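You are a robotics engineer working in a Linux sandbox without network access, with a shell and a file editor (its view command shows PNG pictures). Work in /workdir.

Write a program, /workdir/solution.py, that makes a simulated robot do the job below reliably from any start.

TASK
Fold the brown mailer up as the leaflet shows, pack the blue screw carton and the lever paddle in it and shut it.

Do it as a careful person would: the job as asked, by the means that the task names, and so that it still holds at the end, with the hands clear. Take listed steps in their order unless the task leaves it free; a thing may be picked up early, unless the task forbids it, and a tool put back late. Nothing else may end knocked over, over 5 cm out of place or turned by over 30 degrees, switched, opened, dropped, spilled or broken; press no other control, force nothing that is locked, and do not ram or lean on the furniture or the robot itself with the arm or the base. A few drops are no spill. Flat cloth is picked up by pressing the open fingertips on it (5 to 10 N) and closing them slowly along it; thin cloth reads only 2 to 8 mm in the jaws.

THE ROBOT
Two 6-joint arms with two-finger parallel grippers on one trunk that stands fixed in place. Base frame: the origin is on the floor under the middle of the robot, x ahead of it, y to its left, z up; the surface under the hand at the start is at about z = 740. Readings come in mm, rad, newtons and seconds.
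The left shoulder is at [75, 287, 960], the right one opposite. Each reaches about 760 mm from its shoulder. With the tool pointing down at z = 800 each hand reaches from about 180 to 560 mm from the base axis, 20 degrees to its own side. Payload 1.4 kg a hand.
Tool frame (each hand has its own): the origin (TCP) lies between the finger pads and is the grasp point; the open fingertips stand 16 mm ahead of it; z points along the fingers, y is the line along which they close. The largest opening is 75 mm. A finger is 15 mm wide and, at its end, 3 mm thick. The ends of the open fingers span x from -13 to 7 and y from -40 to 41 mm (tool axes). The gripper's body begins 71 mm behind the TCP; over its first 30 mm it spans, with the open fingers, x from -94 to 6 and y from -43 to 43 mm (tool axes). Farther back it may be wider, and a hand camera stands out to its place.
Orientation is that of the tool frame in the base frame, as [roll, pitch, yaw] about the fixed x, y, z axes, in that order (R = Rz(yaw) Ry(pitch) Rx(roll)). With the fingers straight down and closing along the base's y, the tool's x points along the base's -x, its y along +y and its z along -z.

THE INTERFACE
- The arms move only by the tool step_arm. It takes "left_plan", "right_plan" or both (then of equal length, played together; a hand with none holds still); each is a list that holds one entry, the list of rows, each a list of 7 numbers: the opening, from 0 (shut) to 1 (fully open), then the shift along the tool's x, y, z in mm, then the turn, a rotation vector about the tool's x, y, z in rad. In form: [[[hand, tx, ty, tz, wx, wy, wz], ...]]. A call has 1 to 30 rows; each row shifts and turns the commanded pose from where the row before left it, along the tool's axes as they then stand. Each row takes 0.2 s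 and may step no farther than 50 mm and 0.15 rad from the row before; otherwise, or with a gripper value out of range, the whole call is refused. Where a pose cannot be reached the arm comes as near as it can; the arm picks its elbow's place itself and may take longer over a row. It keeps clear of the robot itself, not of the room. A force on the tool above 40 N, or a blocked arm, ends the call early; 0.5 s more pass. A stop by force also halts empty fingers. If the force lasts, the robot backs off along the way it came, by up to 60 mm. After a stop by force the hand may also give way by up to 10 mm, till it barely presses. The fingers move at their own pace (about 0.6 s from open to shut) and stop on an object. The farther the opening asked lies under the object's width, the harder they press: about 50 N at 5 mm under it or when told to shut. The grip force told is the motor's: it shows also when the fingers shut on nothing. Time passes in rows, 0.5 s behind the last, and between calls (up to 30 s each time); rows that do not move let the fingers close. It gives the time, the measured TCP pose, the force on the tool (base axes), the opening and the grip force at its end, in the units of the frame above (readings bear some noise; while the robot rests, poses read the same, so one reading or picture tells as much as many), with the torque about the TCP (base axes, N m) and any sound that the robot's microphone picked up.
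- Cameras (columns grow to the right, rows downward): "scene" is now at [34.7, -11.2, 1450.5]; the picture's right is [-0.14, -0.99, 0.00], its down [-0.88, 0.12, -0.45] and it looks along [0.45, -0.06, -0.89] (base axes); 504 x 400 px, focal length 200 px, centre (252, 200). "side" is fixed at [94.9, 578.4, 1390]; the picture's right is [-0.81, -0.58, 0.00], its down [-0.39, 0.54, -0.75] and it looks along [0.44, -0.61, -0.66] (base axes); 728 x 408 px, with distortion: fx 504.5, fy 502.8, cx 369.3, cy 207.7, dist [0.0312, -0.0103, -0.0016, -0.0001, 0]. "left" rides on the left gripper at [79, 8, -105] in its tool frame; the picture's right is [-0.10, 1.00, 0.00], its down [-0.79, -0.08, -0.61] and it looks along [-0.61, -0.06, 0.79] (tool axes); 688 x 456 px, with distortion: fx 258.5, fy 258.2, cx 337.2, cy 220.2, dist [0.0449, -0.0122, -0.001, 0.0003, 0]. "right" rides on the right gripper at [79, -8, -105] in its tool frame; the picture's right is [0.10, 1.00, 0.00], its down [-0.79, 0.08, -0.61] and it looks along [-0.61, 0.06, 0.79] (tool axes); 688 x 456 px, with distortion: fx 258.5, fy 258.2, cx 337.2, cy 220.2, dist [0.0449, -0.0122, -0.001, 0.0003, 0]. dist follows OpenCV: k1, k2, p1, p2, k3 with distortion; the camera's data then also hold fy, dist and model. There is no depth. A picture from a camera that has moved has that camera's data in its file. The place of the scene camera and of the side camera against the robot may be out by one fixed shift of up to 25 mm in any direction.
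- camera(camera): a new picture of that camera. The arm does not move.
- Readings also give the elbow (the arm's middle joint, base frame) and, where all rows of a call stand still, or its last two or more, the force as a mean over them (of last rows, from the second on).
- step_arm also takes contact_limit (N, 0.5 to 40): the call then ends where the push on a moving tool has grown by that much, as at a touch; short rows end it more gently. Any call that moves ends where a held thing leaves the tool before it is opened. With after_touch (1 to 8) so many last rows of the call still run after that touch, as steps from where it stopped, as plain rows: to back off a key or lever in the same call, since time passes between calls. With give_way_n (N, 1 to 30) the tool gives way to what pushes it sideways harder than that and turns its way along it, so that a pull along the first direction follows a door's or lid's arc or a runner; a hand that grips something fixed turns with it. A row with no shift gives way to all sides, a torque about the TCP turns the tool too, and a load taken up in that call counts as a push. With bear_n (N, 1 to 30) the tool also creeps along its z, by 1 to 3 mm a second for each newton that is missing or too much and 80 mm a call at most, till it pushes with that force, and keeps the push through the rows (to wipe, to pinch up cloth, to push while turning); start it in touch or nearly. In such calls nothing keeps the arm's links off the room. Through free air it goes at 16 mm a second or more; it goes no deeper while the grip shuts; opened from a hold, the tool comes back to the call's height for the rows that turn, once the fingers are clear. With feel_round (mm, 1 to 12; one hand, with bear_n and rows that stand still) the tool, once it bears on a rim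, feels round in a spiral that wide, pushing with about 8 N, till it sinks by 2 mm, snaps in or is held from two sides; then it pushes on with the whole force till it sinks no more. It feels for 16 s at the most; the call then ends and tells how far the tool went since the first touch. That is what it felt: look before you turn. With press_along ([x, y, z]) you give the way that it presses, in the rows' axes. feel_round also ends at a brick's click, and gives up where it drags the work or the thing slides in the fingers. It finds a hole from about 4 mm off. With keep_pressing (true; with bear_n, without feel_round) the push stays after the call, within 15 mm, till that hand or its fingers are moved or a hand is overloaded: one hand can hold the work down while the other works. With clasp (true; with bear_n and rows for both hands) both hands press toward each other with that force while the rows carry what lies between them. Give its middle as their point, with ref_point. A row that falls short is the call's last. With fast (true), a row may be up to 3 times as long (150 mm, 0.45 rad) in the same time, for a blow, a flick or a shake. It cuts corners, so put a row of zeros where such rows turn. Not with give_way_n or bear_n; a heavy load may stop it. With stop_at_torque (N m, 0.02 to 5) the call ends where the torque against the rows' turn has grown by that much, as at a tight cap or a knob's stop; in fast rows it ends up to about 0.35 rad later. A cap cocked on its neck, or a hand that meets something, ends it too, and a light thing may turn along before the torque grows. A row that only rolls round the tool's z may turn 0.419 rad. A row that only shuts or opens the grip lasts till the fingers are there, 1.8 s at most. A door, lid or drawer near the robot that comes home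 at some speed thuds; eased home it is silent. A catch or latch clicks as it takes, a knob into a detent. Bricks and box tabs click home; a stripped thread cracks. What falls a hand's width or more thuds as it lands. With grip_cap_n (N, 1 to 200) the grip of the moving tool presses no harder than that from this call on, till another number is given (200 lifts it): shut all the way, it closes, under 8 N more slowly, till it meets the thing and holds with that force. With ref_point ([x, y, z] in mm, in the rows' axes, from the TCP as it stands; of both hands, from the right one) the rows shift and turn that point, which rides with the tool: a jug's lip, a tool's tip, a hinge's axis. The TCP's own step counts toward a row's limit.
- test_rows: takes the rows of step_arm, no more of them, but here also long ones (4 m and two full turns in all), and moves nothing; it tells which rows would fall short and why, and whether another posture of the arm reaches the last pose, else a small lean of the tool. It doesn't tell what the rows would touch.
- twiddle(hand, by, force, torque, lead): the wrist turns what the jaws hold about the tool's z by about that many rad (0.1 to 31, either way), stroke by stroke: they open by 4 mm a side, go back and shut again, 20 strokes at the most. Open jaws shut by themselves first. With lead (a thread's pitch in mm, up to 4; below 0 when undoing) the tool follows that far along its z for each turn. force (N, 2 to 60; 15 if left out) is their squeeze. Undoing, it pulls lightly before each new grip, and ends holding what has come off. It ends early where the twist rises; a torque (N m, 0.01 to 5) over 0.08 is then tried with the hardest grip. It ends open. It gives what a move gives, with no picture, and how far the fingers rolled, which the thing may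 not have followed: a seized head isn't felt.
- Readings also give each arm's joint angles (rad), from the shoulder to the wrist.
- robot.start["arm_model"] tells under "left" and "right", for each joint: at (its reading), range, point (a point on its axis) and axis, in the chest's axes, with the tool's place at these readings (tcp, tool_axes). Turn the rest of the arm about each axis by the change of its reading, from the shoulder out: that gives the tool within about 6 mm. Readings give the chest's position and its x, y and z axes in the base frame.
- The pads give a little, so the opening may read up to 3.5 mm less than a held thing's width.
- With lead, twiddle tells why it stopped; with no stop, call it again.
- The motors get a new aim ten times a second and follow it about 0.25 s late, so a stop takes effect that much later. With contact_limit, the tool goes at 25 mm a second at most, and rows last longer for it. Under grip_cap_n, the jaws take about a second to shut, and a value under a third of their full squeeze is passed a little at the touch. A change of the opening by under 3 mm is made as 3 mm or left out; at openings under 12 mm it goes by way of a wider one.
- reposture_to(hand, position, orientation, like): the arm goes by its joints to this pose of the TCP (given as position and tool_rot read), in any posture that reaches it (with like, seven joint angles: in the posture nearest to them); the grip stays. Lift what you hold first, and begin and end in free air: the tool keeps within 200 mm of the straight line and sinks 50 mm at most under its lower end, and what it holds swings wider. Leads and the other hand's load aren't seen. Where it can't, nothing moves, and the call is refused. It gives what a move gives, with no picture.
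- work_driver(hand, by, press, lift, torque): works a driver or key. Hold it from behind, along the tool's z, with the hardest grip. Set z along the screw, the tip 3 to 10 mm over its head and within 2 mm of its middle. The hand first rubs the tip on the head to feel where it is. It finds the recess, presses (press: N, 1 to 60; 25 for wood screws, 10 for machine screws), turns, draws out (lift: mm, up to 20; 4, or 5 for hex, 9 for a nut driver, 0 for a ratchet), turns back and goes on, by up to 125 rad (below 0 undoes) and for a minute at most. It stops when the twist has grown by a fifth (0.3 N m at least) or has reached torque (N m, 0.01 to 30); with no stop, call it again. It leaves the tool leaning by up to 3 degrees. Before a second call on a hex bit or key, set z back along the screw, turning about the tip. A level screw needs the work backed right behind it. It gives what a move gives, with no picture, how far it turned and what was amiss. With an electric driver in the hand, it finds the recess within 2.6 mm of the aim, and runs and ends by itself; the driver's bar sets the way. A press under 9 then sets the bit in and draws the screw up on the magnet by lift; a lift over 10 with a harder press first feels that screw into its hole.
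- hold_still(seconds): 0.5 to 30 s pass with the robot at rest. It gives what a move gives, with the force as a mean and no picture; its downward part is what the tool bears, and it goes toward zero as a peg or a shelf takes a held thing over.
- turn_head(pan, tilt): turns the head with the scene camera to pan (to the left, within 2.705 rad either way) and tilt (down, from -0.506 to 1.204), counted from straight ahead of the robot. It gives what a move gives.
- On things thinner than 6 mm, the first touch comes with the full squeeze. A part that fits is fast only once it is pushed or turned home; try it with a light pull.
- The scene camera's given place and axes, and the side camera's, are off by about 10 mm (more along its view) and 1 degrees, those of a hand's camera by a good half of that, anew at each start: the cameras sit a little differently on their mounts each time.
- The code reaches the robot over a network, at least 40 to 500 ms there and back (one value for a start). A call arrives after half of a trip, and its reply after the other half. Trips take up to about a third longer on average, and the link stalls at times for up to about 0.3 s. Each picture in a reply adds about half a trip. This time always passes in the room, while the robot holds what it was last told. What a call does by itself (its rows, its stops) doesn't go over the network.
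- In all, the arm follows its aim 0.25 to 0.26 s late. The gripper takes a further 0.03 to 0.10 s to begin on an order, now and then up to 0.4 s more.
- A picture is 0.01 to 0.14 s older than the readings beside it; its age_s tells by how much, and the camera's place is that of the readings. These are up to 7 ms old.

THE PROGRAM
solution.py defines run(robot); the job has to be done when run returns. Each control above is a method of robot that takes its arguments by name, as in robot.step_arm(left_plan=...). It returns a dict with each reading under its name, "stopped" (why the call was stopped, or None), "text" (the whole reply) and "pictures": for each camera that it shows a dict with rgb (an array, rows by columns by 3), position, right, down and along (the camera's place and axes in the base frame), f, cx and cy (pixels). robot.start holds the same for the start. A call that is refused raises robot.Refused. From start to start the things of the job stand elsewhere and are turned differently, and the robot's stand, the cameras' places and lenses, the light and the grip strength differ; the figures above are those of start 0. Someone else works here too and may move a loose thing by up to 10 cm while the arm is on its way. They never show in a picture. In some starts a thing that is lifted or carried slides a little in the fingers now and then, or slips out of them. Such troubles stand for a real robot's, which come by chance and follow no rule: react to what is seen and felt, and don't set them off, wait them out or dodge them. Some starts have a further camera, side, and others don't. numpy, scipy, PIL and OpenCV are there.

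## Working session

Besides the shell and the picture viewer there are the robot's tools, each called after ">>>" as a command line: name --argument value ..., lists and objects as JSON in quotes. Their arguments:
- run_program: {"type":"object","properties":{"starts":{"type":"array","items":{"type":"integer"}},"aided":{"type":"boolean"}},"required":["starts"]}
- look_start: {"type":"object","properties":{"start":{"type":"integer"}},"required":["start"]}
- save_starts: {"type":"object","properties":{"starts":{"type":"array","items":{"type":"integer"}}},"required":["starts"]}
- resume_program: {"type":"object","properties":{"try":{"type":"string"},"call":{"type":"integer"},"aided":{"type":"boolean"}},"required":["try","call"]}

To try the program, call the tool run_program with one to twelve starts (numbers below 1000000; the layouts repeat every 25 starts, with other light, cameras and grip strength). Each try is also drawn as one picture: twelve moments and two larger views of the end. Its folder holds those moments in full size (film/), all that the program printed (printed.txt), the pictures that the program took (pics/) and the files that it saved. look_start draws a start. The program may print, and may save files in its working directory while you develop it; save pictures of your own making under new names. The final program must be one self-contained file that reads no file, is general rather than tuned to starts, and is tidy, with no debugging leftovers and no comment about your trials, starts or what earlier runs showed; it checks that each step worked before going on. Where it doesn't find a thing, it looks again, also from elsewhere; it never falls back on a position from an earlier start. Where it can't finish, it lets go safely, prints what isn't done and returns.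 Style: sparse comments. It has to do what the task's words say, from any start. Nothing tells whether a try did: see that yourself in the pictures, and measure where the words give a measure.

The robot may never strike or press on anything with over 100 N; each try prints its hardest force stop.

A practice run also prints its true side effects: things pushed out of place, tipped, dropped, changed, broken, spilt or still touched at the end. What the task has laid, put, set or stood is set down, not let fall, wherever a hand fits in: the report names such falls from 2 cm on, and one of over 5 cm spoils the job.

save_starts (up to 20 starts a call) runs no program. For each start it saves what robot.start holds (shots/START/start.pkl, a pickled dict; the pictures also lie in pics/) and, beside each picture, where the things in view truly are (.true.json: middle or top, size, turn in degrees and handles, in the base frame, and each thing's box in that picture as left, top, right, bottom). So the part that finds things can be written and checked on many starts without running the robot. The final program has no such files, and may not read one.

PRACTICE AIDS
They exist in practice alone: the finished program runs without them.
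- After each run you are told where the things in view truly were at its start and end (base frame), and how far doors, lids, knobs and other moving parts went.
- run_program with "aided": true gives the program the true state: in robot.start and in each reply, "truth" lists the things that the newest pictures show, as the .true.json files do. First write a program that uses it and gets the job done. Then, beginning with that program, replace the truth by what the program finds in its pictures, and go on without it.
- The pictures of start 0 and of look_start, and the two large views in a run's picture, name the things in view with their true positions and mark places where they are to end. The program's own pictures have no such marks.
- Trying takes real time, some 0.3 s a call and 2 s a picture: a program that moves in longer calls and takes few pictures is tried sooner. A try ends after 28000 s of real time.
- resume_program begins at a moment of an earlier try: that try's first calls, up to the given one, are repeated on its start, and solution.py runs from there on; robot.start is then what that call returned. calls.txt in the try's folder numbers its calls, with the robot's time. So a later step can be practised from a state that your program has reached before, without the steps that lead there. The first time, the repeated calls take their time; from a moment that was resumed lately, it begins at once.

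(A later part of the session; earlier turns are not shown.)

```bash
cd /workdir; cat dev/p1_core.py
```

```text
"""Folds the roll-end mailer, packs the screw carton and the lever paddle, and shuts the lid."""
import re
from collections import namedtuple

import cv2
import numpy as np
from scipy.optimize import least_squares
from scipy.spatial.transform import Rotation

TABLE = 740.0
CARD = 3.0
JOINTS = [0, 1, 3, 4, 5, 6]
STIFFNESS = np.array([80, 80, 80, 10, 10, 10.0])
TIP = np.array([1.5, 0, 16.0])
BENT_ELBOW = 0.9  # with a straighter elbow the joints' friction reads as a large force
UP = np.array([0, 0, 1.0])


class Failed(Exception):
    pass


# ---------------------------------------------------------------- geometry

def turn(v):
    return Rotation.from_rotvec(v).as_matrix()


def turn_of(R):
    return Rotation.from_matrix(R).as_rotvec()


def about(axis, degrees):
    return turn(np.radians(degrees) * np.asarray(axis, float))


def pose(p=(0, 0, 0), R=None):
    T = np.eye(4)
    T[:3, 3] = p
    if R is not None:
        T[:3, :3] = R
    return T


def inv(T):
    return pose(-T[:3, :3].T @ T[:3, 3], T[:3, :3].T)


def apply(T, P):
    return np.asarray(P, float) @ T[:3, :3].T + T[:3, 3]


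def nudge(x):
    return pose(x[:3], turn(np.asarray(x[3:6]) / 1000))


def flat(x, y, yaw):
    return pose([x, y, TABLE], about(UP, yaw))


def yaw_of(T):
    return np.degrees(np.arctan2(T[1, 0], T[0, 0]))


def wrap(degrees):
    return (degrees + 180) % 360 - 180


def facing(heading=0, pitch=0, roll=0):
    """Fingers down, camera looking along heading; pitch swings them that way, roll to its left."""
    return about(UP, heading) @ about([1, 0, 0], roll) @ about([0, -1, 0], pitch) @ np.diag([-1.0, 1, -1])


def raised(T, dz):
    return pose(T[:3, 3] + dz * UP, T[:3, :3])


def between(A, B, t):
    R = A[:3, :3] @ turn(turn_of(A[:3, :3].T @ B[:3, :3]) * t)
    return pose(A[:3, 3] + (B[:3, 3] - A[:3, 3]) * t, R)


def gap(A, B):
    return np.linalg.norm(A[:3, 3] - B[:3, 3]), np.linalg.norm(turn_of(A[:3, :3].T @ B[:3, :3]))


def unit(v):
    v = np.asarray(v, float)
    return v / (np.linalg.norm(v, axis=-1, keepdims=True) + 1e-9)


# ---------------------------------------------------------------- arms

class Arm:
    """One arm: its kinematics, its calibration and its joint friction."""

    press = 0
    SPREAD = np.array([10, 10, 8, 15, 15, 15, 20, 30, 30, 45, 35, 25, 5, 5, 8, 12, 12, 12, 2, 1.5, 1.5])
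    PRIOR = np.r_[np.zeros(18), 4, 1.5, 1.5]

    def __init__(self, name, start):
        self.name, self.side = name, 1 if name == "left" else -1
        model = start["arm_model"][name]
        chest = pose(start["chest position"], np.array(start["chest axes"]).T)
        self.zero = np.array(model["at"])[JOINTS]
        self.range = np.array(model["range"])[JOINTS]
        self.points = apply(chest, np.array(model["point"])[JOINTS])
        self.axes = unit(np.array(model["axis"])[JOINTS] @ chest[:3, :3].T)
        self.home = chest @ pose(model["tcp"], Rotation.from_matrix(np.array(model["tool_axes"]).T).as_matrix())
        self.mount = inv(self.home) @ Picture(start["pictures"][name]).place
        self.cal = self.PRIOR.copy()
        self.q, self.aim = self.zero.copy(), self.zero.copy()
        self.sent = self.home.copy()
        self.drag = {1: np.array([6, 21, 12, 19, 19, 15.0]) / 1000, -1: np.array([-6, -26, -19, -19, -19, -15.0]) / 1000}
        self.grip, self.press = 1.0, 0
        self.opening = 75.0
        self.goal = self.tip()

    def chain(self, q):
        T, axes, points = np.eye(4), [], []
        for R, p, a in zip(turn(self.axes * (q - self.zero)[:, None]), self.points, self.axes):
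            axes.append(T[:3, :3] @ a)
            points.append(T[:3, :3] @ p + T[:3, 3])
            T = T @ pose(p - R @ p, R)
        return T @ self.home, np.array(axes), np.array(points)

    def jacobian(self, q, point=(0, 0, 0)):
        T, axes, points = self.chain(q)
        T = T @ pose(point)
        return T, np.vstack([np.cross(axes, T[:3, 3] - points).T, axes.T])

    def footing(self, cal):
        centre = pose([400, 0, 800])
        return centre @ nudge(cal[:6]) @ inv(centre)

    def lag(self):
        return self.aim - self.q

    def links(self, q=None, lag=None, cal=None):
        """Joint angles of the links: the readings, less the gears' play, plus the offsets."""
        q, lag = self.q if q is None else q, self.lag() if lag is None else lag
        cal = self.cal if cal is None else cal
        return q + (cal[6:12] - np.r_[cal[18:21], 0, 0, 0] * np.tanh(lag / 0.005)) / 1000

    def tool(self, q=None, lag=None, cal=None):
        cal = self.cal if cal is None else cal
        return self.footing(cal) @ self.chain(self.links(q, lag, cal))[0]

    def tip(self):
        return self.tool() @ pose(TIP)

    def camera(self, q=None, lag=None, cal=None):
        cal = self.cal if cal is None else cal
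        return self.tool(q, lag, cal) @ self.mount @ nudge(cal[12:18])

    def solve(self, T, q):
        """Link angles that put the fingertips at T, and how far they miss."""
        T = inv(self.footing(self.cal)) @ T
        limits = self.range + self.cal[6:12, None] / 1000 + [0.05, -0.05]
        limits[2, 0] = BENT_ELBOW
        weight = np.array([1, 1, 1, 200, 200, 200.0])
        for _ in range(50):
            F, J = self.jacobian(q, TIP)
            error = np.r_[T[:3, 3] - F[:3, 3], turn_of(T[:3, :3] @ F[:3, :3].T)] * weight
            if np.linalg.norm(error) < 0.05:
                break
            J = J * weight[:, None]
            step = np.linalg.solve(J.T @ J + 25 * np.eye(6), J.T @ error)
            q = np.clip(q + step * min(1, 0.4 / np.abs(step).max()), limits[:, 0], limits[:, 1])
        return q, np.linalg.norm(error)

    def reaches(self, T):
        q, miss = self.solve(T, self.links())
        camera = (self.chain(q)[0] @ self.mount)[:3, 3]
        return miss < 1 and (camera[0] > 195 or camera[2] > 915)

    def bearing(self, spot):
        d = np.asarray(spot)[:2] - self.points[0, :2]
        return np.degrees(np.arctan2(d[1], d[0]))

    def leaning(self, spot, heading, lean=0, sway=0, room=0):
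        """A pose with the fingers leant away from the shoulder, and further if the reach needs it."""
        out = about(UP, self.bearing(spot))
        for extra in range(0, 70, 3):
            T = pose(spot, out @ about([1, 0, 0], sway) @ about([0, -1, 0], lean + extra) @ out.T @ facing(heading))
            if self.reaches(T) and self.reaches(raised(T, room)):
                return T
        raise Failed(f"the {self.name} hand cannot reach {np.round(spot)}")

    def eased(self, T):
        """T, tipped away from the shoulder as far as the reach needs."""
        axis = about(UP, self.bearing(T[:3, 3])) @ [0, -1, 0]
        for extra in range(0, 70, 3):
            P = pose(T[:3, 3], about(axis, extra) @ T[:3, :3])
            if self.reaches(raised(P, 10)):
                return P
        raise Failed(f"the {self.name} hand cannot reach {np.round(T[:3, 3])}")

    def near(self, T):
        """The reachable pose that is nearest to T."""
        return self.footing(self.cal) @ self.chain(self.solve(T, self.links())[0])[0] @ pose(TIP)

    def above(self, T, height):
        return self.eased(raised(T, TABLE + height - T[2, 3]))

    def load(self, q):
        T, J = self.jacobian(q, [-44, 0, -130])
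        return np.array([1, 0.35 + 0.65 * abs(J[2, 1]) / 380, 1, 1, 1, 1])

    def strength(self, T, most=30):
        """How hard the soft joints can press down at T before the arm counts as blocked."""
        q = self.solve(T, self.links())[0]
        J = self.jacobian(q, TIP)[1]
        give = J[:3] @ (J[2] / 1000 / STIFFNESS)
        return min(most, 100 / np.linalg.norm(give))

    def aims(self, path, pushes):
        """Motor aims along a path of fingertip poses, leading each joint by its friction."""
        q = self.links()
        extreme, way, out = q.copy(), np.zeros(6), []
        slack = np.array([1.2, 1.5, 1.5, 3, 4, 6]) / 1000
        play = np.r_[self.cal[18:21], 0, 0, 0] / 1000
        for T, push in zip(path, pushes):
            q, miss = self.solve(T, q)
            if miss > 12:
                raise Failed(f"the {self.name} hand cannot reach {np.round(T[:3, 3])}")
            moved = q - extreme
            way = np.where(np.abs(moved) > slack, np.sign(moved), way)
            extreme = np.where(moved * way > 0, q, extreme)
            ahead, behind = self.drag[1] * self.load(q) + play, self.drag[-1] * self.load(q) - play
            lead = np.where(way > 0, ahead, np.where(way < 0, behind, np.clip(self.lag(), 0.6 * behind, 0.6 * ahead)))
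            if push is not None:
                lead = lead + self.jacobian(q, TIP)[1][:len(push)].T @ push / 1000 / STIFFNESS
            out.append(np.clip(q - self.cal[6:12] / 1000 + lead, self.range[:, 0] + 0.004, self.range[:, 1] - 0.004))
        self.way = way
        return out

    def learn(self, before):
        """Updates the friction from a move through free air."""
        lag = self.lag() / self.load(self.q)
        for j in range(6):
            way = int(self.way[j])
            if way and (self.q[j] - before[j]) * way > 0.004 and 0.3 < lag[j] / self.drag[way][j] < 2.2:
                self.drag[way][j] += 0.3 * (lag[j] - self.drag[way][j])


class Rig:
    """Both arms and the cameras."""
    clicks = 0

    def __init__(self, robot):
        self.robot = robot
        self.left, self.right = Arm("left", robot.start), Arm("right", robot.start)
        self.arms = (self.left, self.right)
        self.clicks = 0

    def arm_at(self, side):
        return self.left if side > 0 else self.right

    def take(self, reply):
        for arm in self.arms:
            arm.q = np.array(reply[arm.name + "_joint angles"])[JOINTS]
            arm.opening = reply[arm.name + "_opening"]
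        self.clicks += str(reply.get("heard")).count("click")
        return reply

    def send(self, aims, grips=None, carrying=False, **options):
        """Plays motor aims, one per row, for one or both arms."""
        grips = grips or {}
        rows, last, origin = {arm: [] for arm in aims}, {arm: arm.sent for arm in aims}, []
        for i in range(max(map(len, aims.values()))):
            new = {arm: arm.chain(q[min(i, len(q) - 1)])[0] for arm, q in aims.items()}
            parts = 1 + max(int(max(d / 49, a / 0.147)) for d, a in (gap(last[arm], new[arm]) for arm in aims))
            for arm in aims:
                if arm in grips:
                    arm.grip = grips[arm][min(i, len(grips[arm]) - 1)]
                steps = [between(last[arm], new[arm], k / parts) for k in range(parts + 1)]
                for A, B in zip(steps, steps[1:]):
                    D = inv(A) @ B
                    rows[arm].append([float(v) for v in np.r_[arm.grip, D[:3, 3], turn_of(D[:3, :3])]])
            last, origin = new, origin + [i] * parts
        for k in range(0, len(origin), 30):
            reply = self.take(self.robot.step_arm(**{arm.name + "_plan": [r[k:k + 30]] for arm, r in rows.items()}, **options))
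            trouble = reply["stopped"] or next((key for key in reply if "reach" in key or "short" in key), None)
            if not trouble:
                continue
            holders = [arm for arm in self.arms if arm.press and arm not in aims]
            self.resync(self.arms)
            for arm in holders:
                self.bear(arm, arm.press)
            if not ("left the tool" in trouble and not carrying or any(arm.name in trouble for arm in holders)):
                raise Failed(f"a move was cut short: {trouble} {reply.get(trouble, '')}")
            row = re.search(r"row (\d+)", trouble)
            i = origin[min(k + int(row[1]) - 1 if row else k + 29, len(origin) - 1)]
            aims, grips = ({arm: v[min(i, len(v) - 1):] for arm, v in d.items()} for d in (aims, grips))
            return self.send(aims, grips, **options)
        for arm, q in aims.items():
            arm.sent, arm.aim = last[arm], q[-1]

    def bear(self, arm, force):
        """Presses down where the fingertips stand, and keeps that up."""
        arm.press = 0
        for share in (0.6, 1, 1):
            self.follow({arm: [arm.tip()]}, push={arm: -share * force * UP})
        arm.press = force

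    def resync(self, arms):
        for arm in arms:
            arm.aim, arm.sent = arm.q.copy(), arm.chain(arm.q)[0]
            arm.goal = arm.tip()

    def follow(self, paths, push=None, grips=None, free=False, rest=1, **options):
        """Takes the fingertips along paths (a pose per row), pushing with the given forces."""
        aims, before = {}, {}
        for arm, path in paths.items():
            force = (push or {}).get(arm)
            forces = [None] * len(path) if force is None else np.broadcast_to(force, (len(path), np.shape(force)[-1]))
            aims[arm] = arm.aims(path, forces)
            aims[arm] += aims[arm][-1:] * rest
            before[arm] = arm.q
        self.send(aims, grips, **options)
        for arm, path in paths.items():
            arm.goal = path[-1]
            if free:
                arm.learn(before[arm])

    def line(self, start, poses, step):
        path = []
        for B in poses:
            distance, angle = gap(start, B)
            count = max(1, int(np.ceil(max(distance / step, angle / min(0.13, step / 100)))))
            path += [between(start, B, (i + 1) / count) for i in range(count)]
            start = B
        return path

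    def move(self, goals, step=40, free=True, exact=0, **options):
        """Straight lines through one or more poses for each arm; exact is a tolerance in mm."""
        paths = {arm: self.line(arm.goal, T if isinstance(T, list) else [T], step) for arm, T in goals.items()}
        self.follow(paths, free=free, **options)
        for _ in range(3 if exact else 0):
            off = {arm: [arm.goal] for arm in goals if gap(arm.tip(), arm.goal)[0] > exact}
            if not off:
                break
            self.trim(off)

    def travel(self, goals, **options):
        """Goes by the joints, rising on the way where the fingertips would dip."""
        paths = {}
        for arm, poses in goals.items():
            paths[arm], start = [], arm.goal
            a = arm.solve(start, arm.links())[0]
            for end in poses if isinstance(poses, list) else [poses]:
                b = arm.solve(end, a)[0]
                distance, angle = gap(start, end)
                count = 1 + int(max(distance / 40, angle / 0.125))
                for t in np.arange(1, count) / count:
                    T = arm.footing(arm.cal) @ arm.chain(a + (b - a) * t)[0] @ pose(TIP)
                    lifted = raised(T, max(0, min(start[2, 3], end[2, 3]) - T[2, 3]))
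                    paths[arm].append(lifted if arm.solve(lifted, a + (b - a) * t)[1] < 5 else T)
                paths[arm].append(end)
                a, start = b, end
        self.follow(paths, free=True, **options)

    def trim(self, arms):
        aims = {}
        for arm in arms:
            miss = arm.solve(arm.goal, arm.links())[0] - arm.links()
            fresh = arm.aims([arm.goal], [None])[0]
            onward = (miss * arm.lag() > 0) & (np.abs(arm.lag()) > 0.5 * np.abs(fresh - arm.q - miss))
            aims[arm] = [np.where(onward, arm.aim + miss, fresh)] * 2
        self.send(aims)

    def jaws(self, grips, **options):
        self.send({arm: [arm.aim] * 2 for arm in grips}, {arm: [g] for arm, g in grips.items()}, **options)

    def look(self, arm=None):
        name = arm.name if arm else "scene"
        picture = Picture(self.robot.camera(camera=name)["pictures"][name])
        if arm:
            T, J = arm.jacobian(arm.q)
            now = picture.place @ inv(arm.mount)
            arm.q = arm.q + np.linalg.solve(J, np.r_[now[:3, 3] - T[:3, 3], turn_of(now[:3, :3] @ T[:3, :3].T)])
            picture.arm, picture.q, picture.lag, picture.place = arm, arm.q.copy(), arm.lag(), arm.camera()
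        return picture


# ---------------------------------------------------------------- pictures

class Picture:
    arm = cache = small = None

    def __init__(self, data):
        self.rgb = np.asarray(data["rgb"])
        self.focal = np.array([data["f"], data.get("fy", data["f"])])
        self.centre = np.array([data["cx"], data["cy"]])
        self.dist = np.array(data.get("dist", [0] * 5), float)
        axes = Rotation.from_matrix(np.array([data["right"], data["down"], data["along"]]).T).as_matrix()
        self.place = pose(data["position"], axes)

    def project(self, P, place=None):
        T = self.place if place is None else place
        c = (np.asarray(P, float) - T[:3, 3]) @ T[:3, :3]
        x, y = (c[..., i] / np.maximum(c[..., 2], 1e-2) for i in (0, 1))
        k1, k2, p1, p2, _ = self.dist
        r = np.minimum(x * x + y * y, 3.2)
        k = 1 + k1 * r + k2 * r * r
        xy = np.stack([x * k + 2 * p1 * x * y + p2 * (r + 2 * x * x), y * k + p1 * (r + 2 * y * y) + 2 * p2 * x * y], -1)
        return self.centre + self.focal * xy

    def sample(self, image, uv, outside=np.nan):
        uv = np.clip(uv, -1e4, 1e4).astype(np.float32)
        return cv2.remap(image, uv[..., 0], uv[..., 1], cv2.INTER_LINEAR, borderValue=(outside,) * 3)

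    def channels(self):
        """Brightness, red over blue, and that ratio relative to the card's, as told from the table's."""
        if self.cache is None:
            rgb = cv2.GaussianBlur(self.rgb.astype(np.float32), (0, 0), 0.7)
            light, red = rgb.mean(2) + 8, rgb[..., 0] - rgb[..., 2]
            warmth = np.where(light > 70, red / light, np.nan)
            table = self.sample(warmth, self.project(np.mgrid[340:660:8, -560:560:8, TABLE:TABLE + 1].T[0]))
            table = table[table < 0.05]
            self.cache = light, red, red / light - 0.64 - (np.percentile(table, 35) if table.size > 50 else -0.2)
        return self.cache

    def kinds(self):
        """A small map of the picture, 1 on card and -1 on the table, and its scale."""
        if self.small is None:
            light, _, tone = self.channels()
            kinds = ((tone > -0.22) & (light > 30)) - 1.0 * ((tone < -0.55) & (light > 60))
            zoom = 0.5 if self.arm else 1
            self.small = cv2.resize(kinds, None, fx=zoom, fy=zoom, interpolation=cv2.INTER_AREA), zoom
        return self.small
```

```bash
cd /workdir; cat dev/p2_see.py
```

```text
# ---------------------------------------------------------------- the mailer's panels
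# The mailer's frame: origin under the middle of its floor, x to its right, y toward the lid.

HALF_DEPTH = 56.5


def mirrored(half):
    return half + [(-x, y) for x, y in half[::-1]]


def panel_table():
    """For each panel: its parent, a point on its crease, the way it points when flat, its outline."""
    panels = {
        "floor": (None, (0, 0), 0, mirrored([(93.2, -56.5), (93.2, 56.5)])),
        "front": ("floor", (0, -56.5), -90, mirrored([(3, -111.5), (8, -115), (10, -121.4), (90, -121.4), (90, -56.5)])),
        "back": ("floor", (0, 56.5), 90, mirrored([(90, 56.5), (90, 121.4)])),
        "lid": ("back", (0, 121.4), 90, mirrored([(82.3, 121.4), (82.3, 231.1)])),
        "tuck": ("lid", (0, 231.1), 90, mirrored([(77, 231.1), (77, 270), (71.5, 283.5), (58, 289.5)])),
    }
    ear = [(90, 59.5), (141, 59.5), (141, 104), (120, 117.5), (90, 118.5)]
    wing = [(82.3, 124), (100, 129.5), (110, 137), (125, 153), (138, 170), (138, 204), (82.3, 223)]
    inner = [(165.2, 54), (227.5, 51), (227.5, 41), (230.3, 39), (230.3, 21), (227.5, 19)]
    for s in (1, -1):
        for name, parent, (x, y), shape in (
                ("front ear", "front", (90, -89), [(x, -y) for x, y in ear]), ("back ear", "back", (90, 89), ear),
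                ("wing", "lid", (82.3, 187), wing),
                ("outer", "floor", (93.2, 0), [(93.2, -58), (158.4, -58), (158.4, 58), (93.2, 58)]),
                ("rim", ("outer", s), (158.4, 0), [(158.4, -54.4), (165.2, -54.3), (165.2, 54.3), (158.4, 54.4)]),
                ("inner", ("rim", s), (165.2, 0), inner + [(x, -y) for x, y in inner[::-1]])):
            panels[name, s] = (parent, (s * x, y), 90 - 90 * s, [(s * x, y) for x, y in shape])
    return panels


PANELS = panel_table()


def crease(name):
    """A crease's frame on the flat blank: x points along the flap, z up, the origin in mid card."""
    _, (x, y), way, _ = PANELS[name]
    return pose([x, y, CARD / 2], about(UP, way))


CREASES = {name: (crease(name), inv(crease(name))) for name in PANELS}


def folded(angles):
    """Where each panel is, in the mailer's frame, for these crease angles."""
    places = {None: np.eye(4)}
    for name, (parent, *_) in PANELS.items():
        c, s = np.cos(np.radians(angles.get(name, 0))), np.sin(np.radians(angles.get(name, 0)))
        there, back = CREASES[name]
        places[name] = places[parent] @ there @ np.array([[c, 0, -s, 0], [0, 1, 0, 0], [s, 0, c, 0], [0, 0, 0, 1]]) @ back
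    del places[None]
    return places


def lineage(name):
    return [name, *lineage(PANELS[name][0])] if name else []


def edge_samples():
    """Points in mid card along all outlines: their panel, place and direction."""
    rows = []
    for k, shape in enumerate(OUTLINES):
        for a, b in zip(shape, np.roll(shape, -1, 0)):
            count = int(np.linalg.norm(b - a) / 5)
            rows += [(k, a + (b - a) * (i + 0.5) / count, unit(b - a)) for i in range(count)]
    return map(np.array, zip(*rows))


def flat_map():
    """Which panel lies at each half millimetre of the flat blank."""
    labels = np.full((1200, 1200), 255, np.uint8)
    for k, shape in enumerate(OUTLINES):
        cv2.fillPoly(labels, [np.round((shape[:, :2] + 300) * 32).astype(np.int32)], k, shift=4)
    return labels


NAMES = list(PANELS)
OUTLINES = [np.array([(x, y, CARD / 2) for x, y in PANELS[name][3]]) for name in NAMES]
OWNER, EDGE_POINTS, EDGE_WAYS = edge_samples()
FLAT_MAP = flat_map()


def placed(box, angles):
    return box @ np.array(list(folded(angles).values()))


def first_hit(places, eye, rays):
    """How many of its own lengths each ray goes before it meets card."""
    depth = np.full(len(rays), np.inf)
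    for k, T in enumerate(places):
        origin, way = apply(inv(T), eye), rays @ T[:3, :3]
        for z in (0, CARD):
            s = (z - origin[2]) / np.where(np.abs(way[:, 2]) < 1e-6, 1e-6, way[:, 2])
            x, y = np.clip((origin[:2] + s[:, None] * way[:, :2] + 300) * 2 + 0.5, 0, 1199).astype(int).T
            depth = np.where((s > 0) & (FLAT_MAP[y, x] == k), np.minimum(depth, s), depth)
    return depth


def silhouette(places, eye):
    """The mailer's outline as seen from eye: points, their outward directions and their panels."""
    R, owner = np.tile(places[OWNER, :3, :3], (2, 1, 1)), np.tile(OWNER, 2)
    points = np.einsum("nij,nj->ni", R, np.tile(EDGE_POINTS, (2, 1))) + places[owner, :3, 3]
    out = unit(np.cross(points - eye, np.einsum("nij,nj->ni", R, np.r_[EDGE_WAYS, -EDGE_WAYS])))
    points += R[:, :, 2] * np.sign((R[:, :, 2] * out).sum(1, keepdims=True)) * CARD / 2
    for step in (0.9, 6):
        free = np.isinf(first_hit(places, eye, points + step * out - eye))
        points, out, owner = points[free], out[free], owner[free]
    return points, out, owner


# ---------------------------------------------------------------- finding things

def find_edges(picture, camera, points, out, reach):
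    """How many mm further out the step from card to background lies; where none shows, nan."""
    uv = picture.project(points, camera)
    across = picture.project(points + out, camera) - uv
    scale = np.linalg.norm(across, axis=1) + 1e-6
    span = np.clip(np.ceil(reach * np.median(scale)), 2, 40)
    steps = np.arange(-span - 3, span + 3.1, 0.5)
    light, red, tone = (picture.sample(c, uv[:, None] + unit(across)[:, None] * steps[:, None]) for c in picture.channels())
    drop = np.nan_to_num(red[:, 4:-8] - red[:, 8:-4])
    fits = (tone[:, :-12] > -0.22) & (tone[:, 12:] < -0.36) & (light[:, 12:] > 0.72 * light[:, :-12])
    score = np.where(fits, drop, 0)
    rows, best = np.arange(len(uv)), np.clip(score.argmax(1), 1, score.shape[1] - 2)
    a, b, c = (drop[rows, best + k] for k in (-1, 0, 1))
    offset = steps[6:-6][best] + 0.5 * np.clip(0.5 * (a - c) / np.minimum(a - 2 * b + c, -1e-3), -1, 1)
    good = (score[rows, best] > 6) & ((points - camera[:3, 3]) @ camera[:3, 2] > 30)
    return np.where(good, offset / scale, np.nan), scale


Fit = namedtuple("Fit", "box angles cameras covariance share")


def fit_mailer(pictures, box, angles, loose, shift, wobble, reaches=(20, 12, 8, 5, 4, 4)):
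    """Fits the mailer's outline to the pictures.

    loose, shift and wobble tell how far some creases (degrees), the mailer (mm) and each camera (mm) may be off.
    """
    count = 3 + len(loose)
    spread = np.r_[shift, shift, shift / 2, list(loose.values()), np.kron(wobble, [1, 1, 1, 3, 3, 3])] + 1e-3
    moves = np.array([[crease in lineage(name) for crease in loose] for name in NAMES], float)
    x = np.zeros(len(spread))

    def state():
        return (box @ pose([x[0], x[1], 0], about(UP, x[2])), {**angles, **{n: angles.get(n, 0) + d for n, d in zip(loose, x[3:])}},
                [p.place @ nudge(d) for p, d in zip(pictures, x[count:].reshape(-1, 6))])

    for reach in reaches:
        B, bent, cameras = state()
        places = placed(B, bent)
        hinges = [places[NAMES.index(name)] @ CREASES[name][0] for name in loose]
        rows, offsets, noise = [], [], []
        for i, (picture, camera) in enumerate(zip(pictures, cameras)):
            points, out, owner = silhouette(places, camera[:3, 3])
            offset, scale = find_edges(picture, camera, points, out, reach)
            J = np.zeros((len(points), len(x)))
            J[:, :2] = out @ box[:3, :2]
            J[:, 2] = np.radians(np.cross(points - B[:3, 3], out)[:, 2])
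            for k, H in enumerate(hinges):
                J[:, 3 + k] = np.radians(np.cross(points - H[:3, 3], out) @ -H[:3, 1]) * moves[owner, k]
            J[:, count + 6 * i:][:, :6] = -np.c_[out @ camera[:3, :3], np.cross(points - camera[:3, 3], out) @ camera[:3, :3] / 1000]
            rows.append(J), offsets.append(offset), noise.append(np.hypot(0.5, 0.25 / scale))
        found = np.isfinite(np.concatenate(offsets))
        J, offset, noise = (np.concatenate(v)[found] for v in (rows, offsets, noise))
        step = np.zeros(len(x))
        for slack in (1, 0.5, 0.25, 0.25):
            weight = 0.25 / (noise ** 2 + (reach / 16) ** 2) / (1 + ((offset - J @ step) / (noise + reach * slack)) ** 2) ** 2
            covariance = np.linalg.inv(J.T @ (J * weight[:, None]) + np.diag(spread ** -2.0))
            step = covariance @ (J.T @ (weight * offset) - x / spread ** 2)
        x += step
    return Fit(*state(), covariance, (np.abs(offset - J @ step) < 2.5 * noise).sum() / len(found))


def overlap(pictures, box, angles):
    """How much card, less how much table, the mailer would cover in the pictures (cm²)."""
    corners = [apply(T, shape) for T, shape in zip(placed(box, angles), OUTLINES)]
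    ends, total = np.cumsum([len(c) for c in corners])[:-1], 0
    for picture in pictures:
        kinds, zoom = picture.kinds()
        mask = np.zeros(kinds.shape, np.uint8)
        pixels = np.clip((picture.project(np.concatenate(corners)) + 0.5) * zoom - 0.5, -2000, 2000)
        for shape in np.split(np.round(pixels * 16).astype(np.int32), ends):
            cv2.fillPoly(mask, [shape], 1, shift=4)
        total += kinds[mask > 0].sum() * (np.linalg.norm(picture.place[:3, 3] - box[:3, 3]) / picture.focal[0] / zoom) ** 2 / 100
    return total


def scan_mailer(pictures, box, angles, loose, shift):
    """A coarse search, one number at a time, for where the mailer's shape covers the most card."""
    spread = np.array([shift, shift, shift / 2, *loose.values()], float)

    def state(x):
        return box @ pose([x[0], x[1], 0], about(UP, x[2])), {**angles, **{n: angles.get(n, 0) + d for n, d in zip(loose, x[3:])}}

    x = np.zeros(len(spread))
    for width in (3, 2, 1):
        for k in np.argsort(-spread, kind="stable")[:(spread >= 4).sum()]:
            tries = [x + d * spread[k] * np.eye(len(x))[k] for d in np.linspace(-width, width, 15)]
            x = max(tries, key=lambda t: overlap(pictures, *state(t)) - ((t / spread) ** 2).sum())
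    return state(x)


class TopView:
    """A picture laid out on a level plane; what it does not show, or what the gripper may hide, is nan."""

    def __init__(self, picture, z, x, y, size):
        self.size = size
        X, Y = np.meshgrid(np.arange(*x, size), np.arange(*y, size), indexing="ij")
        self.points = np.stack([X, Y, np.full(X.shape, z)], -1)
        uv = picture.project(self.points)
        if picture.arm:
            uv[uv[..., 1] > picture.project(TIP, picture.arm.mount)[1] + 10] = -1
        self.light, _, self.tone = (picture.sample(c, uv) for c in picture.channels())

    def spread(self, image, operation, mm):
        return cv2.morphologyEx(np.nan_to_num(image).astype(np.float32), operation, np.ones((2 * int(mm / self.size) + 1,) * 2, np.uint8))

    def search(self, inside, shapes, border, smear=(0, 0)):
        """The best place and turn for a flat shape on the map inside, with a score up to 1."""
        half = int((max(np.linalg.norm(shape[:, :2], axis=1).max() for shape in shapes) + border + np.hypot(*smear)) / self.size) + 1
        likeness = np.pad(np.where(np.isnan(self.tone), 0, 2.0 * inside - 1), half).astype(np.float32)
        best = (-np.inf, None)
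        for yaw in range(0, 360, 4):
            mask = np.zeros((2 * half + 1,) * 2, np.uint8)
            for shape in shapes:
                for t in (-1, 0, 1):
                    corners = (shape[:, :2] @ about(UP, yaw)[:2, :2].T + t * np.array(smear)) / self.size + half
                    cv2.fillPoly(mask, [np.round(corners[:, ::-1] * 16).astype(np.int32)], 1, shift=4)
            ring = self.spread(mask, cv2.MORPH_DILATE, border) - mask
            match = cv2.matchTemplate(likeness, (0.6 * mask / mask.sum() - 0.4 * ring / ring.sum()).astype(np.float32), cv2.TM_CCORR)
            i, j = np.unravel_index(match.argmax(), match.shape)
            if match[i, j] > best[0]:
                best = (match[i, j], flat(*self.points[i, j, :2], yaw))
        return best


def search_blank(picture):
    view = TopView(picture, TABLE, (50, 1000), (-750, 750), 6)
    score, place = view.search(view.tone > -0.25, OUTLINES, 18)
    return place if score > 0.6 else None


def table_edge(picture):
    """How far ahead the table begins."""
    view = TopView(picture, TABLE, (140, 600), (-560, 560), 3)
    share = ((view.tone < -0.55) & (view.light > 60)).mean(1)
    return view.points[np.argmax(share > 0.4 * share.max()), 0, 0]


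def blue_and_white(view):
    blue = view.tone < -0.76
    label = (view.tone > -0.56) & (view.tone < -0.25) & (view.light > 60) & (view.spread(view.tone < -0.84, cv2.MORPH_DILATE, 75) > 0)
    return view.spread(blue | label, cv2.MORPH_CLOSE, 4)


def dark(view):
    return (view.light < 0.65 * view.spread(view.light, cv2.MORPH_CLOSE, 30)) & (view.tone > -0.85) & (view.tone < -0.15)


# hold: where along it the jaws take it; squeeze: their force; slot: its place across the box.
Item = namedtuple("Item", "name width height outline looks hold squeeze slot")
CARTON = Item("screw carton", 46, 21, np.array(mirrored([(37.5, -23), (37.5, 23)])), blue_and_white, 0, 12, -30)
PADDLE = Item("lever paddle", 37, 17, np.array(mirrored([(7, -42), (8, -17), (18, 4), (18, 35), (12, 42)]))[:, ::-1], dark, 14, 20, 35)


def search_item(picture, item, x, y):
    """Where the item lies within these bounds, or None."""
    view = TopView(picture, TABLE + item.height / 2, x, y, 3 if x[1] - x[0] > 300 else 1.5)
    ray = view.points.mean((0, 1)) - picture.place[:3, 3]
    score, place = view.search(item.looks(view), [item.outline], 9, ray[:2] / ray[2] * item.height * 0.4)
    note('search', item.name, round(score * 100), place[:2, 3], yaw_of(place))
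    return place if score > 0.55 else None


def fingertip_pixels(pictures):
    """Where the two open fingertips are in a hand camera: they stay dark whatever lies behind."""
    bright = np.percentile([cv2.GaussianBlur(p.rgb.max(2).astype(np.float32), (0, 0), 0.6) for p in pictures], 60, axis=0)
    found = []
    for side in (-1, 1):
        u, v = pictures[0].project([5, side * 39.3, 14.8], pictures[0].arm.mount).astype(int)
        window = bright[v - 45:v + 60, u - 45:u + 45]
        level = (np.percentile(window[-25:], 15) + np.median(window[:25])) / 2
        _, labels = cv2.connectedComponents((window < level).astype(np.uint8))
        rows, columns = np.nonzero(labels == np.bincount(labels[-1], labels[-1] > 0).argmax())
        end = rows < rows.min() + 5
        if rows.min() == 0 or end.sum() > 60:
            return None
        found.append([u - 45 + columns[end].mean(), v - 45 + rows[end].mean()])
    return np.array(found)


def calibrate(arms, views, tips, blanks):
    """Fits both arms' errors and the blank's places to hand pictures of the blank.

    A view is (picture, the camera's place in the blank's frame, its weight, index into blanks).
    """
    size = len(Arm.PRIOR)
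    floor = np.diag(np.array([0.6, 0.6, 0.6, 3, 3, 3]) ** 2)
    weights = [np.linalg.cholesky(np.linalg.inv(np.linalg.inv(info) + floor)).T for _, _, info, _ in views]

    def split(x):
        moved = [B @ pose([a, b, 0], about(UP, c / 3)) for B, (a, b, c) in zip(blanks, x[2 * size:].reshape(-1, 3))]
        return {arm: x[i * size:(i + 1) * size] for i, arm in enumerate(arms)}, moved

    def errors(x):
        cals, moved = split(x)
        out = []
        for (picture, place, _, index), weight in zip(views, weights):
            D = inv(moved[index] @ place) @ picture.arm.camera(picture.q, picture.lag, cals[picture.arm])
            out.append(weight @ np.r_[D[:3, 3], 1000 * turn_of(D[:3, :3])])
        for arm, cal in cals.items():
            picture = next(view[0] for view in views if view[0].arm is arm)
            seen = picture.project([[5, -39.3, 14.8], [5, 39.3, 14.8]], arm.mount @ nudge(cal[12:18]))
            out += [(seen - tips[arm]).ravel() / 0.5, (cal - Arm.PRIOR) / Arm.SPREAD]
        return np.concatenate(out)

    fit = least_squares(errors, np.r_[arms[0].cal, arms[1].cal, np.zeros(3 * len(blanks))], loss="soft_l1", f_scale=2.0, max_nfev=15)
    cals, moved = split(fit.x)
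    for arm in arms:
        arm.cal = cals[arm]
    return moved, np.sqrt((fit.fun[:6 * len(views)].reshape(-1, 6) ** 2).mean(1))
```

```bash
cd /workdir; cat dev/p3_scout.py dev/p4_hands.py
```

```text
# ---------------------------------------------------------------- keeping track

# Where a hand looks from: the spot it looks at, its height, and the swing, lean and sway of its fingers.
STATIONS = [(-60, 110, 150, 0, 0, 0), (-40, 60, 110, 50, 5, -20), (0, 30, 130, 95, 10, 10), (0, -40, 70, 30, 25, 15),
            (-70, 0, 100, -20, -10, -10), (-30, 30, 140, -60, 10, 15), (20, 90, 90, -95, 20, -10), (-40, 120, 60, -20, 30, 0),
            (-90, 20, 60, -50, 5, 15)]


def moved(A, B):
    distance, angle = gap(A, B)
    return distance + 120 * angle


class Scout(Rig):
    """Knows where the mailer is and how its creases stand, and calibrates the arms and the scene camera on it."""

    def __init__(self, robot):
        super().__init__(robot)
        self.box = self.eye = self.edge = None
        self.angles, self.slack = {}, set()
        self.views, self.blanks, self.tips = [], [], {}

    def at(self, x, y, z, heading=0, pitch=0, roll=0):
        """A fingertip pose in the box's frame; heading counts from the direction of the lid."""
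        return self.box @ pose([x, y, z], facing(90 + heading, pitch, roll))

    def slant(self, spot, azimuth=0, lean=0, heading=0):
        """A fingertip pose in the box's frame, the fingers leant toward azimuth; both angles count left from the lid's way."""
        toward = about(UP, 90 + azimuth)
        return self.box @ pose(spot, toward @ about([0, -1, 0], lean) @ toward.T @ facing(90 + heading))

    def hinge(self, name, along=0):
        return self.box @ folded(self.angles)[PANELS[name][0]] @ CREASES[name][0] @ pose([0, along, 0])

    def parked(self, arm):
        return pose([270, arm.side * 450, 960], facing(arm.side * 10))

    def park(self, *arms):
        self.travel({arm: [arm.above(arm.goal, max(150, arm.goal[2, 3] - TABLE)), self.parked(arm)] for arm in arms or self.arms})

    def scene(self):
        picture = self.look()
        if self.eye is not None:
            picture.place = self.eye
        return picture

    def find_blank(self):
        self.park()
        for pan, tilt in ((0, 1.1), (0.25, 1.0), (-0.25, 1.0)):
            self.take(self.robot.turn_head(pan=pan, tilt=tilt))
            picture = self.look()
            blank = search_blank(picture)
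            if blank is not None:
                self.box = fit_mailer([picture], blank, {}, {}, 20, [0]).box
                return
        raise Failed("the flat mailer is not in sight")

    def observe(self, loose=None, hands=()):
        """Updates the mailer's place and the loose creases, given with how many degrees each may be off; tells how far it had moved."""
        pictures, before = [self.scene(), *map(self.look, hands)], self.box
        free = {**dict.fromkeys(self.slack, 8), **(loose or {})}
        fits = [fit_mailer(pictures, *scan_mailer(pictures, self.box, self.angles, free, shift), free, 8, [0] + [1.5] * len(hands))
                for shift in (0.1, 6, 35)]
        fit = max(fits, key=lambda f: f.share - moved(before, f.box) / 2000)
        report(self, pictures, fit, loose)
        if fit.share < 0.2:
            raise Failed("the mailer is not in sight")
        self.box = fit.box
        self.angles.update({name: fit.angles[name] for name in loose or ()})
        return moved(before, self.box)

    def viewpoint(self, arm, target, height, swing, lean, sway):
        """A pose from which the hand's camera sees the target above its own fingers."""
        spot = target + height * UP
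        for _ in range(4):
            T = arm.leaning(spot, arm.bearing(spot) + arm.side * swing, lean, arm.side * sway)
            camera = T @ pose(-TIP) @ arm.mount
            ray = camera[:3, :3] @ [0, -0.3, 1]
            spot = spot + 0.8 * (target - camera[:3, 3] - ray * (target[2] - camera[2, 3]) / ray[2])
            spot[0] = max(spot[0], 260)
        return T

    def survey(self, arm):
        """One hand looks at the flat blank from several sides."""
        middle, pictures = apply(self.box, [0, 50, 0]), []
        for dx, dy, *station in STATIONS:
            self.travel({arm: self.viewpoint(arm, middle + [dx, arm.side * dy, 0], *station)}, grips={arm: [1]})
            pictures.append(self.look(arm))
        self.park(arm)
        views = []
        for picture in pictures:
            blank = scan_mailer([picture], self.box, {}, {}, 25)[0]
            fit = fit_mailer([picture], blank, {}, {}, 0, [15], (30, 20, 12, 8, 4, 3, 3))
            if fit.share > 0.25:
                views.append((picture, inv(blank) @ fit.cameras[0], np.linalg.inv(fit.covariance[3:, 3:]), 0))
        self.tips[arm] = fingertip_pixels(pictures)
        return views

    def calibrate(self):
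        for _ in range(3):
            views = self.survey(self.left) + self.survey(self.right)
            if self.observe() < 3 and len(views) > 11:
                break
        else:
            raise Failed("the hands' cameras get no steady view of the flat mailer")
        (blank,), misfit = calibrate(self.arms, views, self.tips, [self.box])
        note("calibration", np.round(misfit, 1), *(np.round(a.cal, 1) for a in self.arms))
        picture = self.look()
        picture.place = blank @ inv(self.box) @ picture.place
        self.eye = picture.place = fit_mailer([picture], blank, {}, {}, 0, [12]).cameras[0]
        self.box, self.edge, self.views = blank, table_edge(picture), views
        for arm in self.arms:
            arm.goal = arm.tip()

    def find_item(self, item):
        """Looks for an item on the table: from the head, then from each hand."""
        self.park()
        bounds = (self.edge - 10, self.edge + 460), (-620, 620)
        place = search_item(self.scene(), item, *bounds)
        for arm in self.arms:
            for x, y in ((120, 450), (300, 380), (200, 150)):
                if place is None:
                    target = np.array([self.edge + x, arm.side * y, TABLE])
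                    self.travel({arm: self.viewpoint(arm, target, 260, 0, 10, 0)}, grips={arm: [1]})
                    place = search_item(self.look(arm), item, *bounds)
                    self.park(arm)
        if place is None:
            raise Failed(f"the {item.name} is not in sight")
        return place


# ---------------------------------------------------------------- what the hands do with card

def down(force):
    return np.array([0, 0, -float(force), 0, 0, 0])


class Fork:
    """Poses of a hand whose jaws open across a crease: u runs along the flat flap, z out of the card."""

    def __init__(self, arm, frame, way=None, pitch=0):
        self.frame, self.pitch = frame, pitch
        self.floor = CARD / 2 + 5.5 * abs(np.sin(np.radians(pitch)))
        self.way = way or (1 if wrap(yaw_of(frame) - arm.bearing(frame[:3, 3])) < 0 else -1)
        self.force = arm.strength(self(0, 0, 0, 70), 28)

    def __call__(self, u, z, lean=0, width=0, pitch=None, along=0):
        """The inner fingertip at (u, z); lean points the fingers outward."""
        a = np.radians(lean)
        spot = [u + width / 2 * np.cos(a), self.way * along, z + width / 2 * np.sin(a)]
        return self.frame @ pose(spot, facing(90 * self.way, self.pitch if pitch is None else pitch, -self.way * lean))

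    def weight(self, T, downward, inward, offset):
        """A push, in shares of the full one, that acts that far toward the inner finger."""
        force = -self.force * (downward * UP + inward * self.frame[:3, 0])
        return np.r_[force, np.cross(T[:3, 1] * self.way * offset, force)]


class Hands(Scout):
    def rise(self, arm, height=70):
        self.follow({arm: [raised(arm.tip(), z) for z in (0, 4, 15, 40, height)]})

    def hold(self, arm, T):
        """Pins the card to the table with the shut fingers."""
        self.travel({arm: raised(T, 70)}, grips={arm: [0]}, grip_cap_n=200)
        self.move({arm: raised(T, 7)}, step=18, free=False)
        self.follow({arm: [raised(T, h) for h in (4, 1, 0, 0)]}, push={arm: [down(f) for f in (0, 3, 7, 10)]})
        self.bear(arm, arm.strength(T))

    def release(self, arm, height=60):
        arm.press = 0
        self.follow({arm: [raised(arm.tip(), z) for z in (0, 6, 16, 35, height)]}, push={arm: [down(f) for f in (8, 0, 0, 0, 0)]})

    def let_go(self, arm, opening=0.35, height=70):
        arm.press = 0
        T = arm.tip()
        self.follow({arm: [T] * 4 + [raised(T, 1)] * 2}, grips={arm: [arm.grip] * 3 + [opening]}, grip_cap_n=200)
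        self.rise(arm, height=height)

    def lift(self, arm, fork, length, tops):
        """Raises a flap that lies flat: squeezes it from crease to edge and tips it up, stroke by stroke."""
        u, before = max(-8, length - 70), self.box
        self.travel({arm: raised(fork(u, fork.floor, -2.3, 75), 70)}, grips={arm: [1]}, grip_cap_n=200)
        if self.observe() > 25:
            raise Failed("the mailer has been moved")
        fork.frame = self.box @ inv(before) @ fork.frame
        note('lift', fork.pitch, fork.force)
        fork = self.plant(arm, fork, u)
        for top in tops:
            self.squeeze(arm, fork, length - u - 2)
            if DRY[0]: arm.opening = 64
            self.stroke(arm, fork, top)
        self.rise(arm, 95)

    def plant(self, arm, fork, u):
        """Stands the open fingers astride a flap with the weight on the inner one, just behind the crease."""
        T = fork(u, fork.floor, -2.3, 75)
        self.move({arm: raised(T, 6)}, step=15, free=False, exact=1.5)
        self.follow({arm: [raised(T, h) for h in (3, 0, 0)]}, push={arm: [fork.weight(T, f, 0, 0) for f in (0.05, 0.25, 0.55)]})
        for _ in range(2):
            self.follow({arm: [arm.tip()]}, push={arm: fork.weight(T, 1, 0.1, 22)})
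        return Fork(arm, arm.tip() @ inv(T) @ fork.frame @ pose([u, 0, 0]), fork.way, fork.pitch)

    def squeeze(self, arm, fork, width):
        T = fork(0, fork.floor, -2.5, width)
        self.follow({arm: [T]}, push={arm: fork.weight(T, 1, 0.14, 0.3 * width)}, grips={arm: [0]}, grip_cap_n=0.44 * fork.force, rest=3)

    def stroke(self, arm, fork, top):
        """Tips a squeezed flap up by rolling the hand over the inner finger, lets go and rolls back."""
        held = arm.opening
        path = [fork(0, fork.floor, a, held) for a in [0, 4, 9, *np.linspace(15, top, 2 + int((top - 15) / 7))]]
        self.follow({arm: path}, push={arm: [fork.weight(T, 1, 0.16, held / 2) for T in path]})
        dbg('stroke', arm, fork.frame)
        widths = np.r_[np.linspace(arm.opening, 75, 2 + int((75 - arm.opening) / 20))[1:], 75]
        path = [fork(0, fork.floor, top, w) for w in widths] + [fork(0, fork.floor, a, 75) for a in np.linspace(top, -2.3, 2 + int(top / 7))[1:]]
        self.follow({arm: path}, push={arm: [fork.weight(T, 0.85, 0, 30) for T in path]}, grips={arm: widths / 75}, grip_cap_n=200)

    def sweep(self, arm, crease, stations, orient, stiffness, step=14, rest=1):
        """Pushes a flap round its crease; a station is (place along the crease, angle, radius).

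        orient is the hand's orientation, or one for each station.
        """
        turns = [pose(R=R) for R in np.broadcast_to(orient, (len(stations), 3, 3))]
        path, pushes = [], []
        for a, b, A, B in zip(stations, stations[1:], turns, turns[1:]):
            length = max(abs(b[0] - a[0]), np.radians(abs(b[1] - a[1])) * b[2], abs(b[2] - a[2]))
            count = 1 + int(max(length / step, gap(A, B)[1] / 0.12))
            rub = 0.3 * np.clip((b[2] - a[2]) / 10, -1, 1)
            for t in np.arange(1, count + 1) / count:
                along, angle, radius = np.add(a, t * np.subtract(b, a))
                c, s = np.cos(np.radians(angle)), np.sin(np.radians(angle))
                path.append(pose(apply(crease, [radius * c, along, radius * s]), between(A, B, t)[:3, :3]))
                force = stiffness * np.clip(10 + angle, 0, 29 + 0.4 * angle) / radius * (b[1] > a[1])
                pushes.append(crease[:3, :3] @ [-s + rub * c, 0, c + rub * s] * force)
        self.follow({arm: path}, push={arm: pushes}, rest=rest)

    def polar(self, arm, crease):
        x, _, z = apply(inv(crease), arm.tip()[:3, 3])
        return np.degrees(np.arctan2(z, x)) % 360, np.hypot(x, z)

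    def flatten(self, arm, crease, goal=163):
        """Bears down on a wall that leans over the floor, so that it springs back no further than upright."""
        for share in (0.7, 1, 1, 1, 1):
            angle = np.radians(self.polar(arm, crease)[0])
            way = crease[:3, :3] @ [-np.sin(angle), 0, np.cos(angle)]
            self.follow({arm: [arm.tip()]}, push={arm: share * arm.strength(arm.tip(), 26) * way}, rest=2)
            dbg(f'flatten {np.round(self.polar(arm, crease))}', arm, crease)
            if self.polar(arm, crease)[0] > goal:
                break

    def trace(self, arm, fork, stations, step=12, **options):
        """Takes the inner fingertip through stations: a fork's six numbers, then the push along u and z."""
        rows = []
        for a, b in zip(stations, stations[1:]):
            change = np.subtract(b, a)
            count = 1 + int(max(np.abs(change[:6]) / [step, step, 7, 16, 7, step]))
            rows += [a + change * k / count for k in range(1, count + 1)]
        self.follow({arm: [fork(*row[:6]) for row in rows]}, push={arm: [fork.frame[:3, :3] @ [row[6], 0, row[7]] for row in rows]},
                    grips={arm: [row[3] / 75 for row in rows]}, **options)
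```

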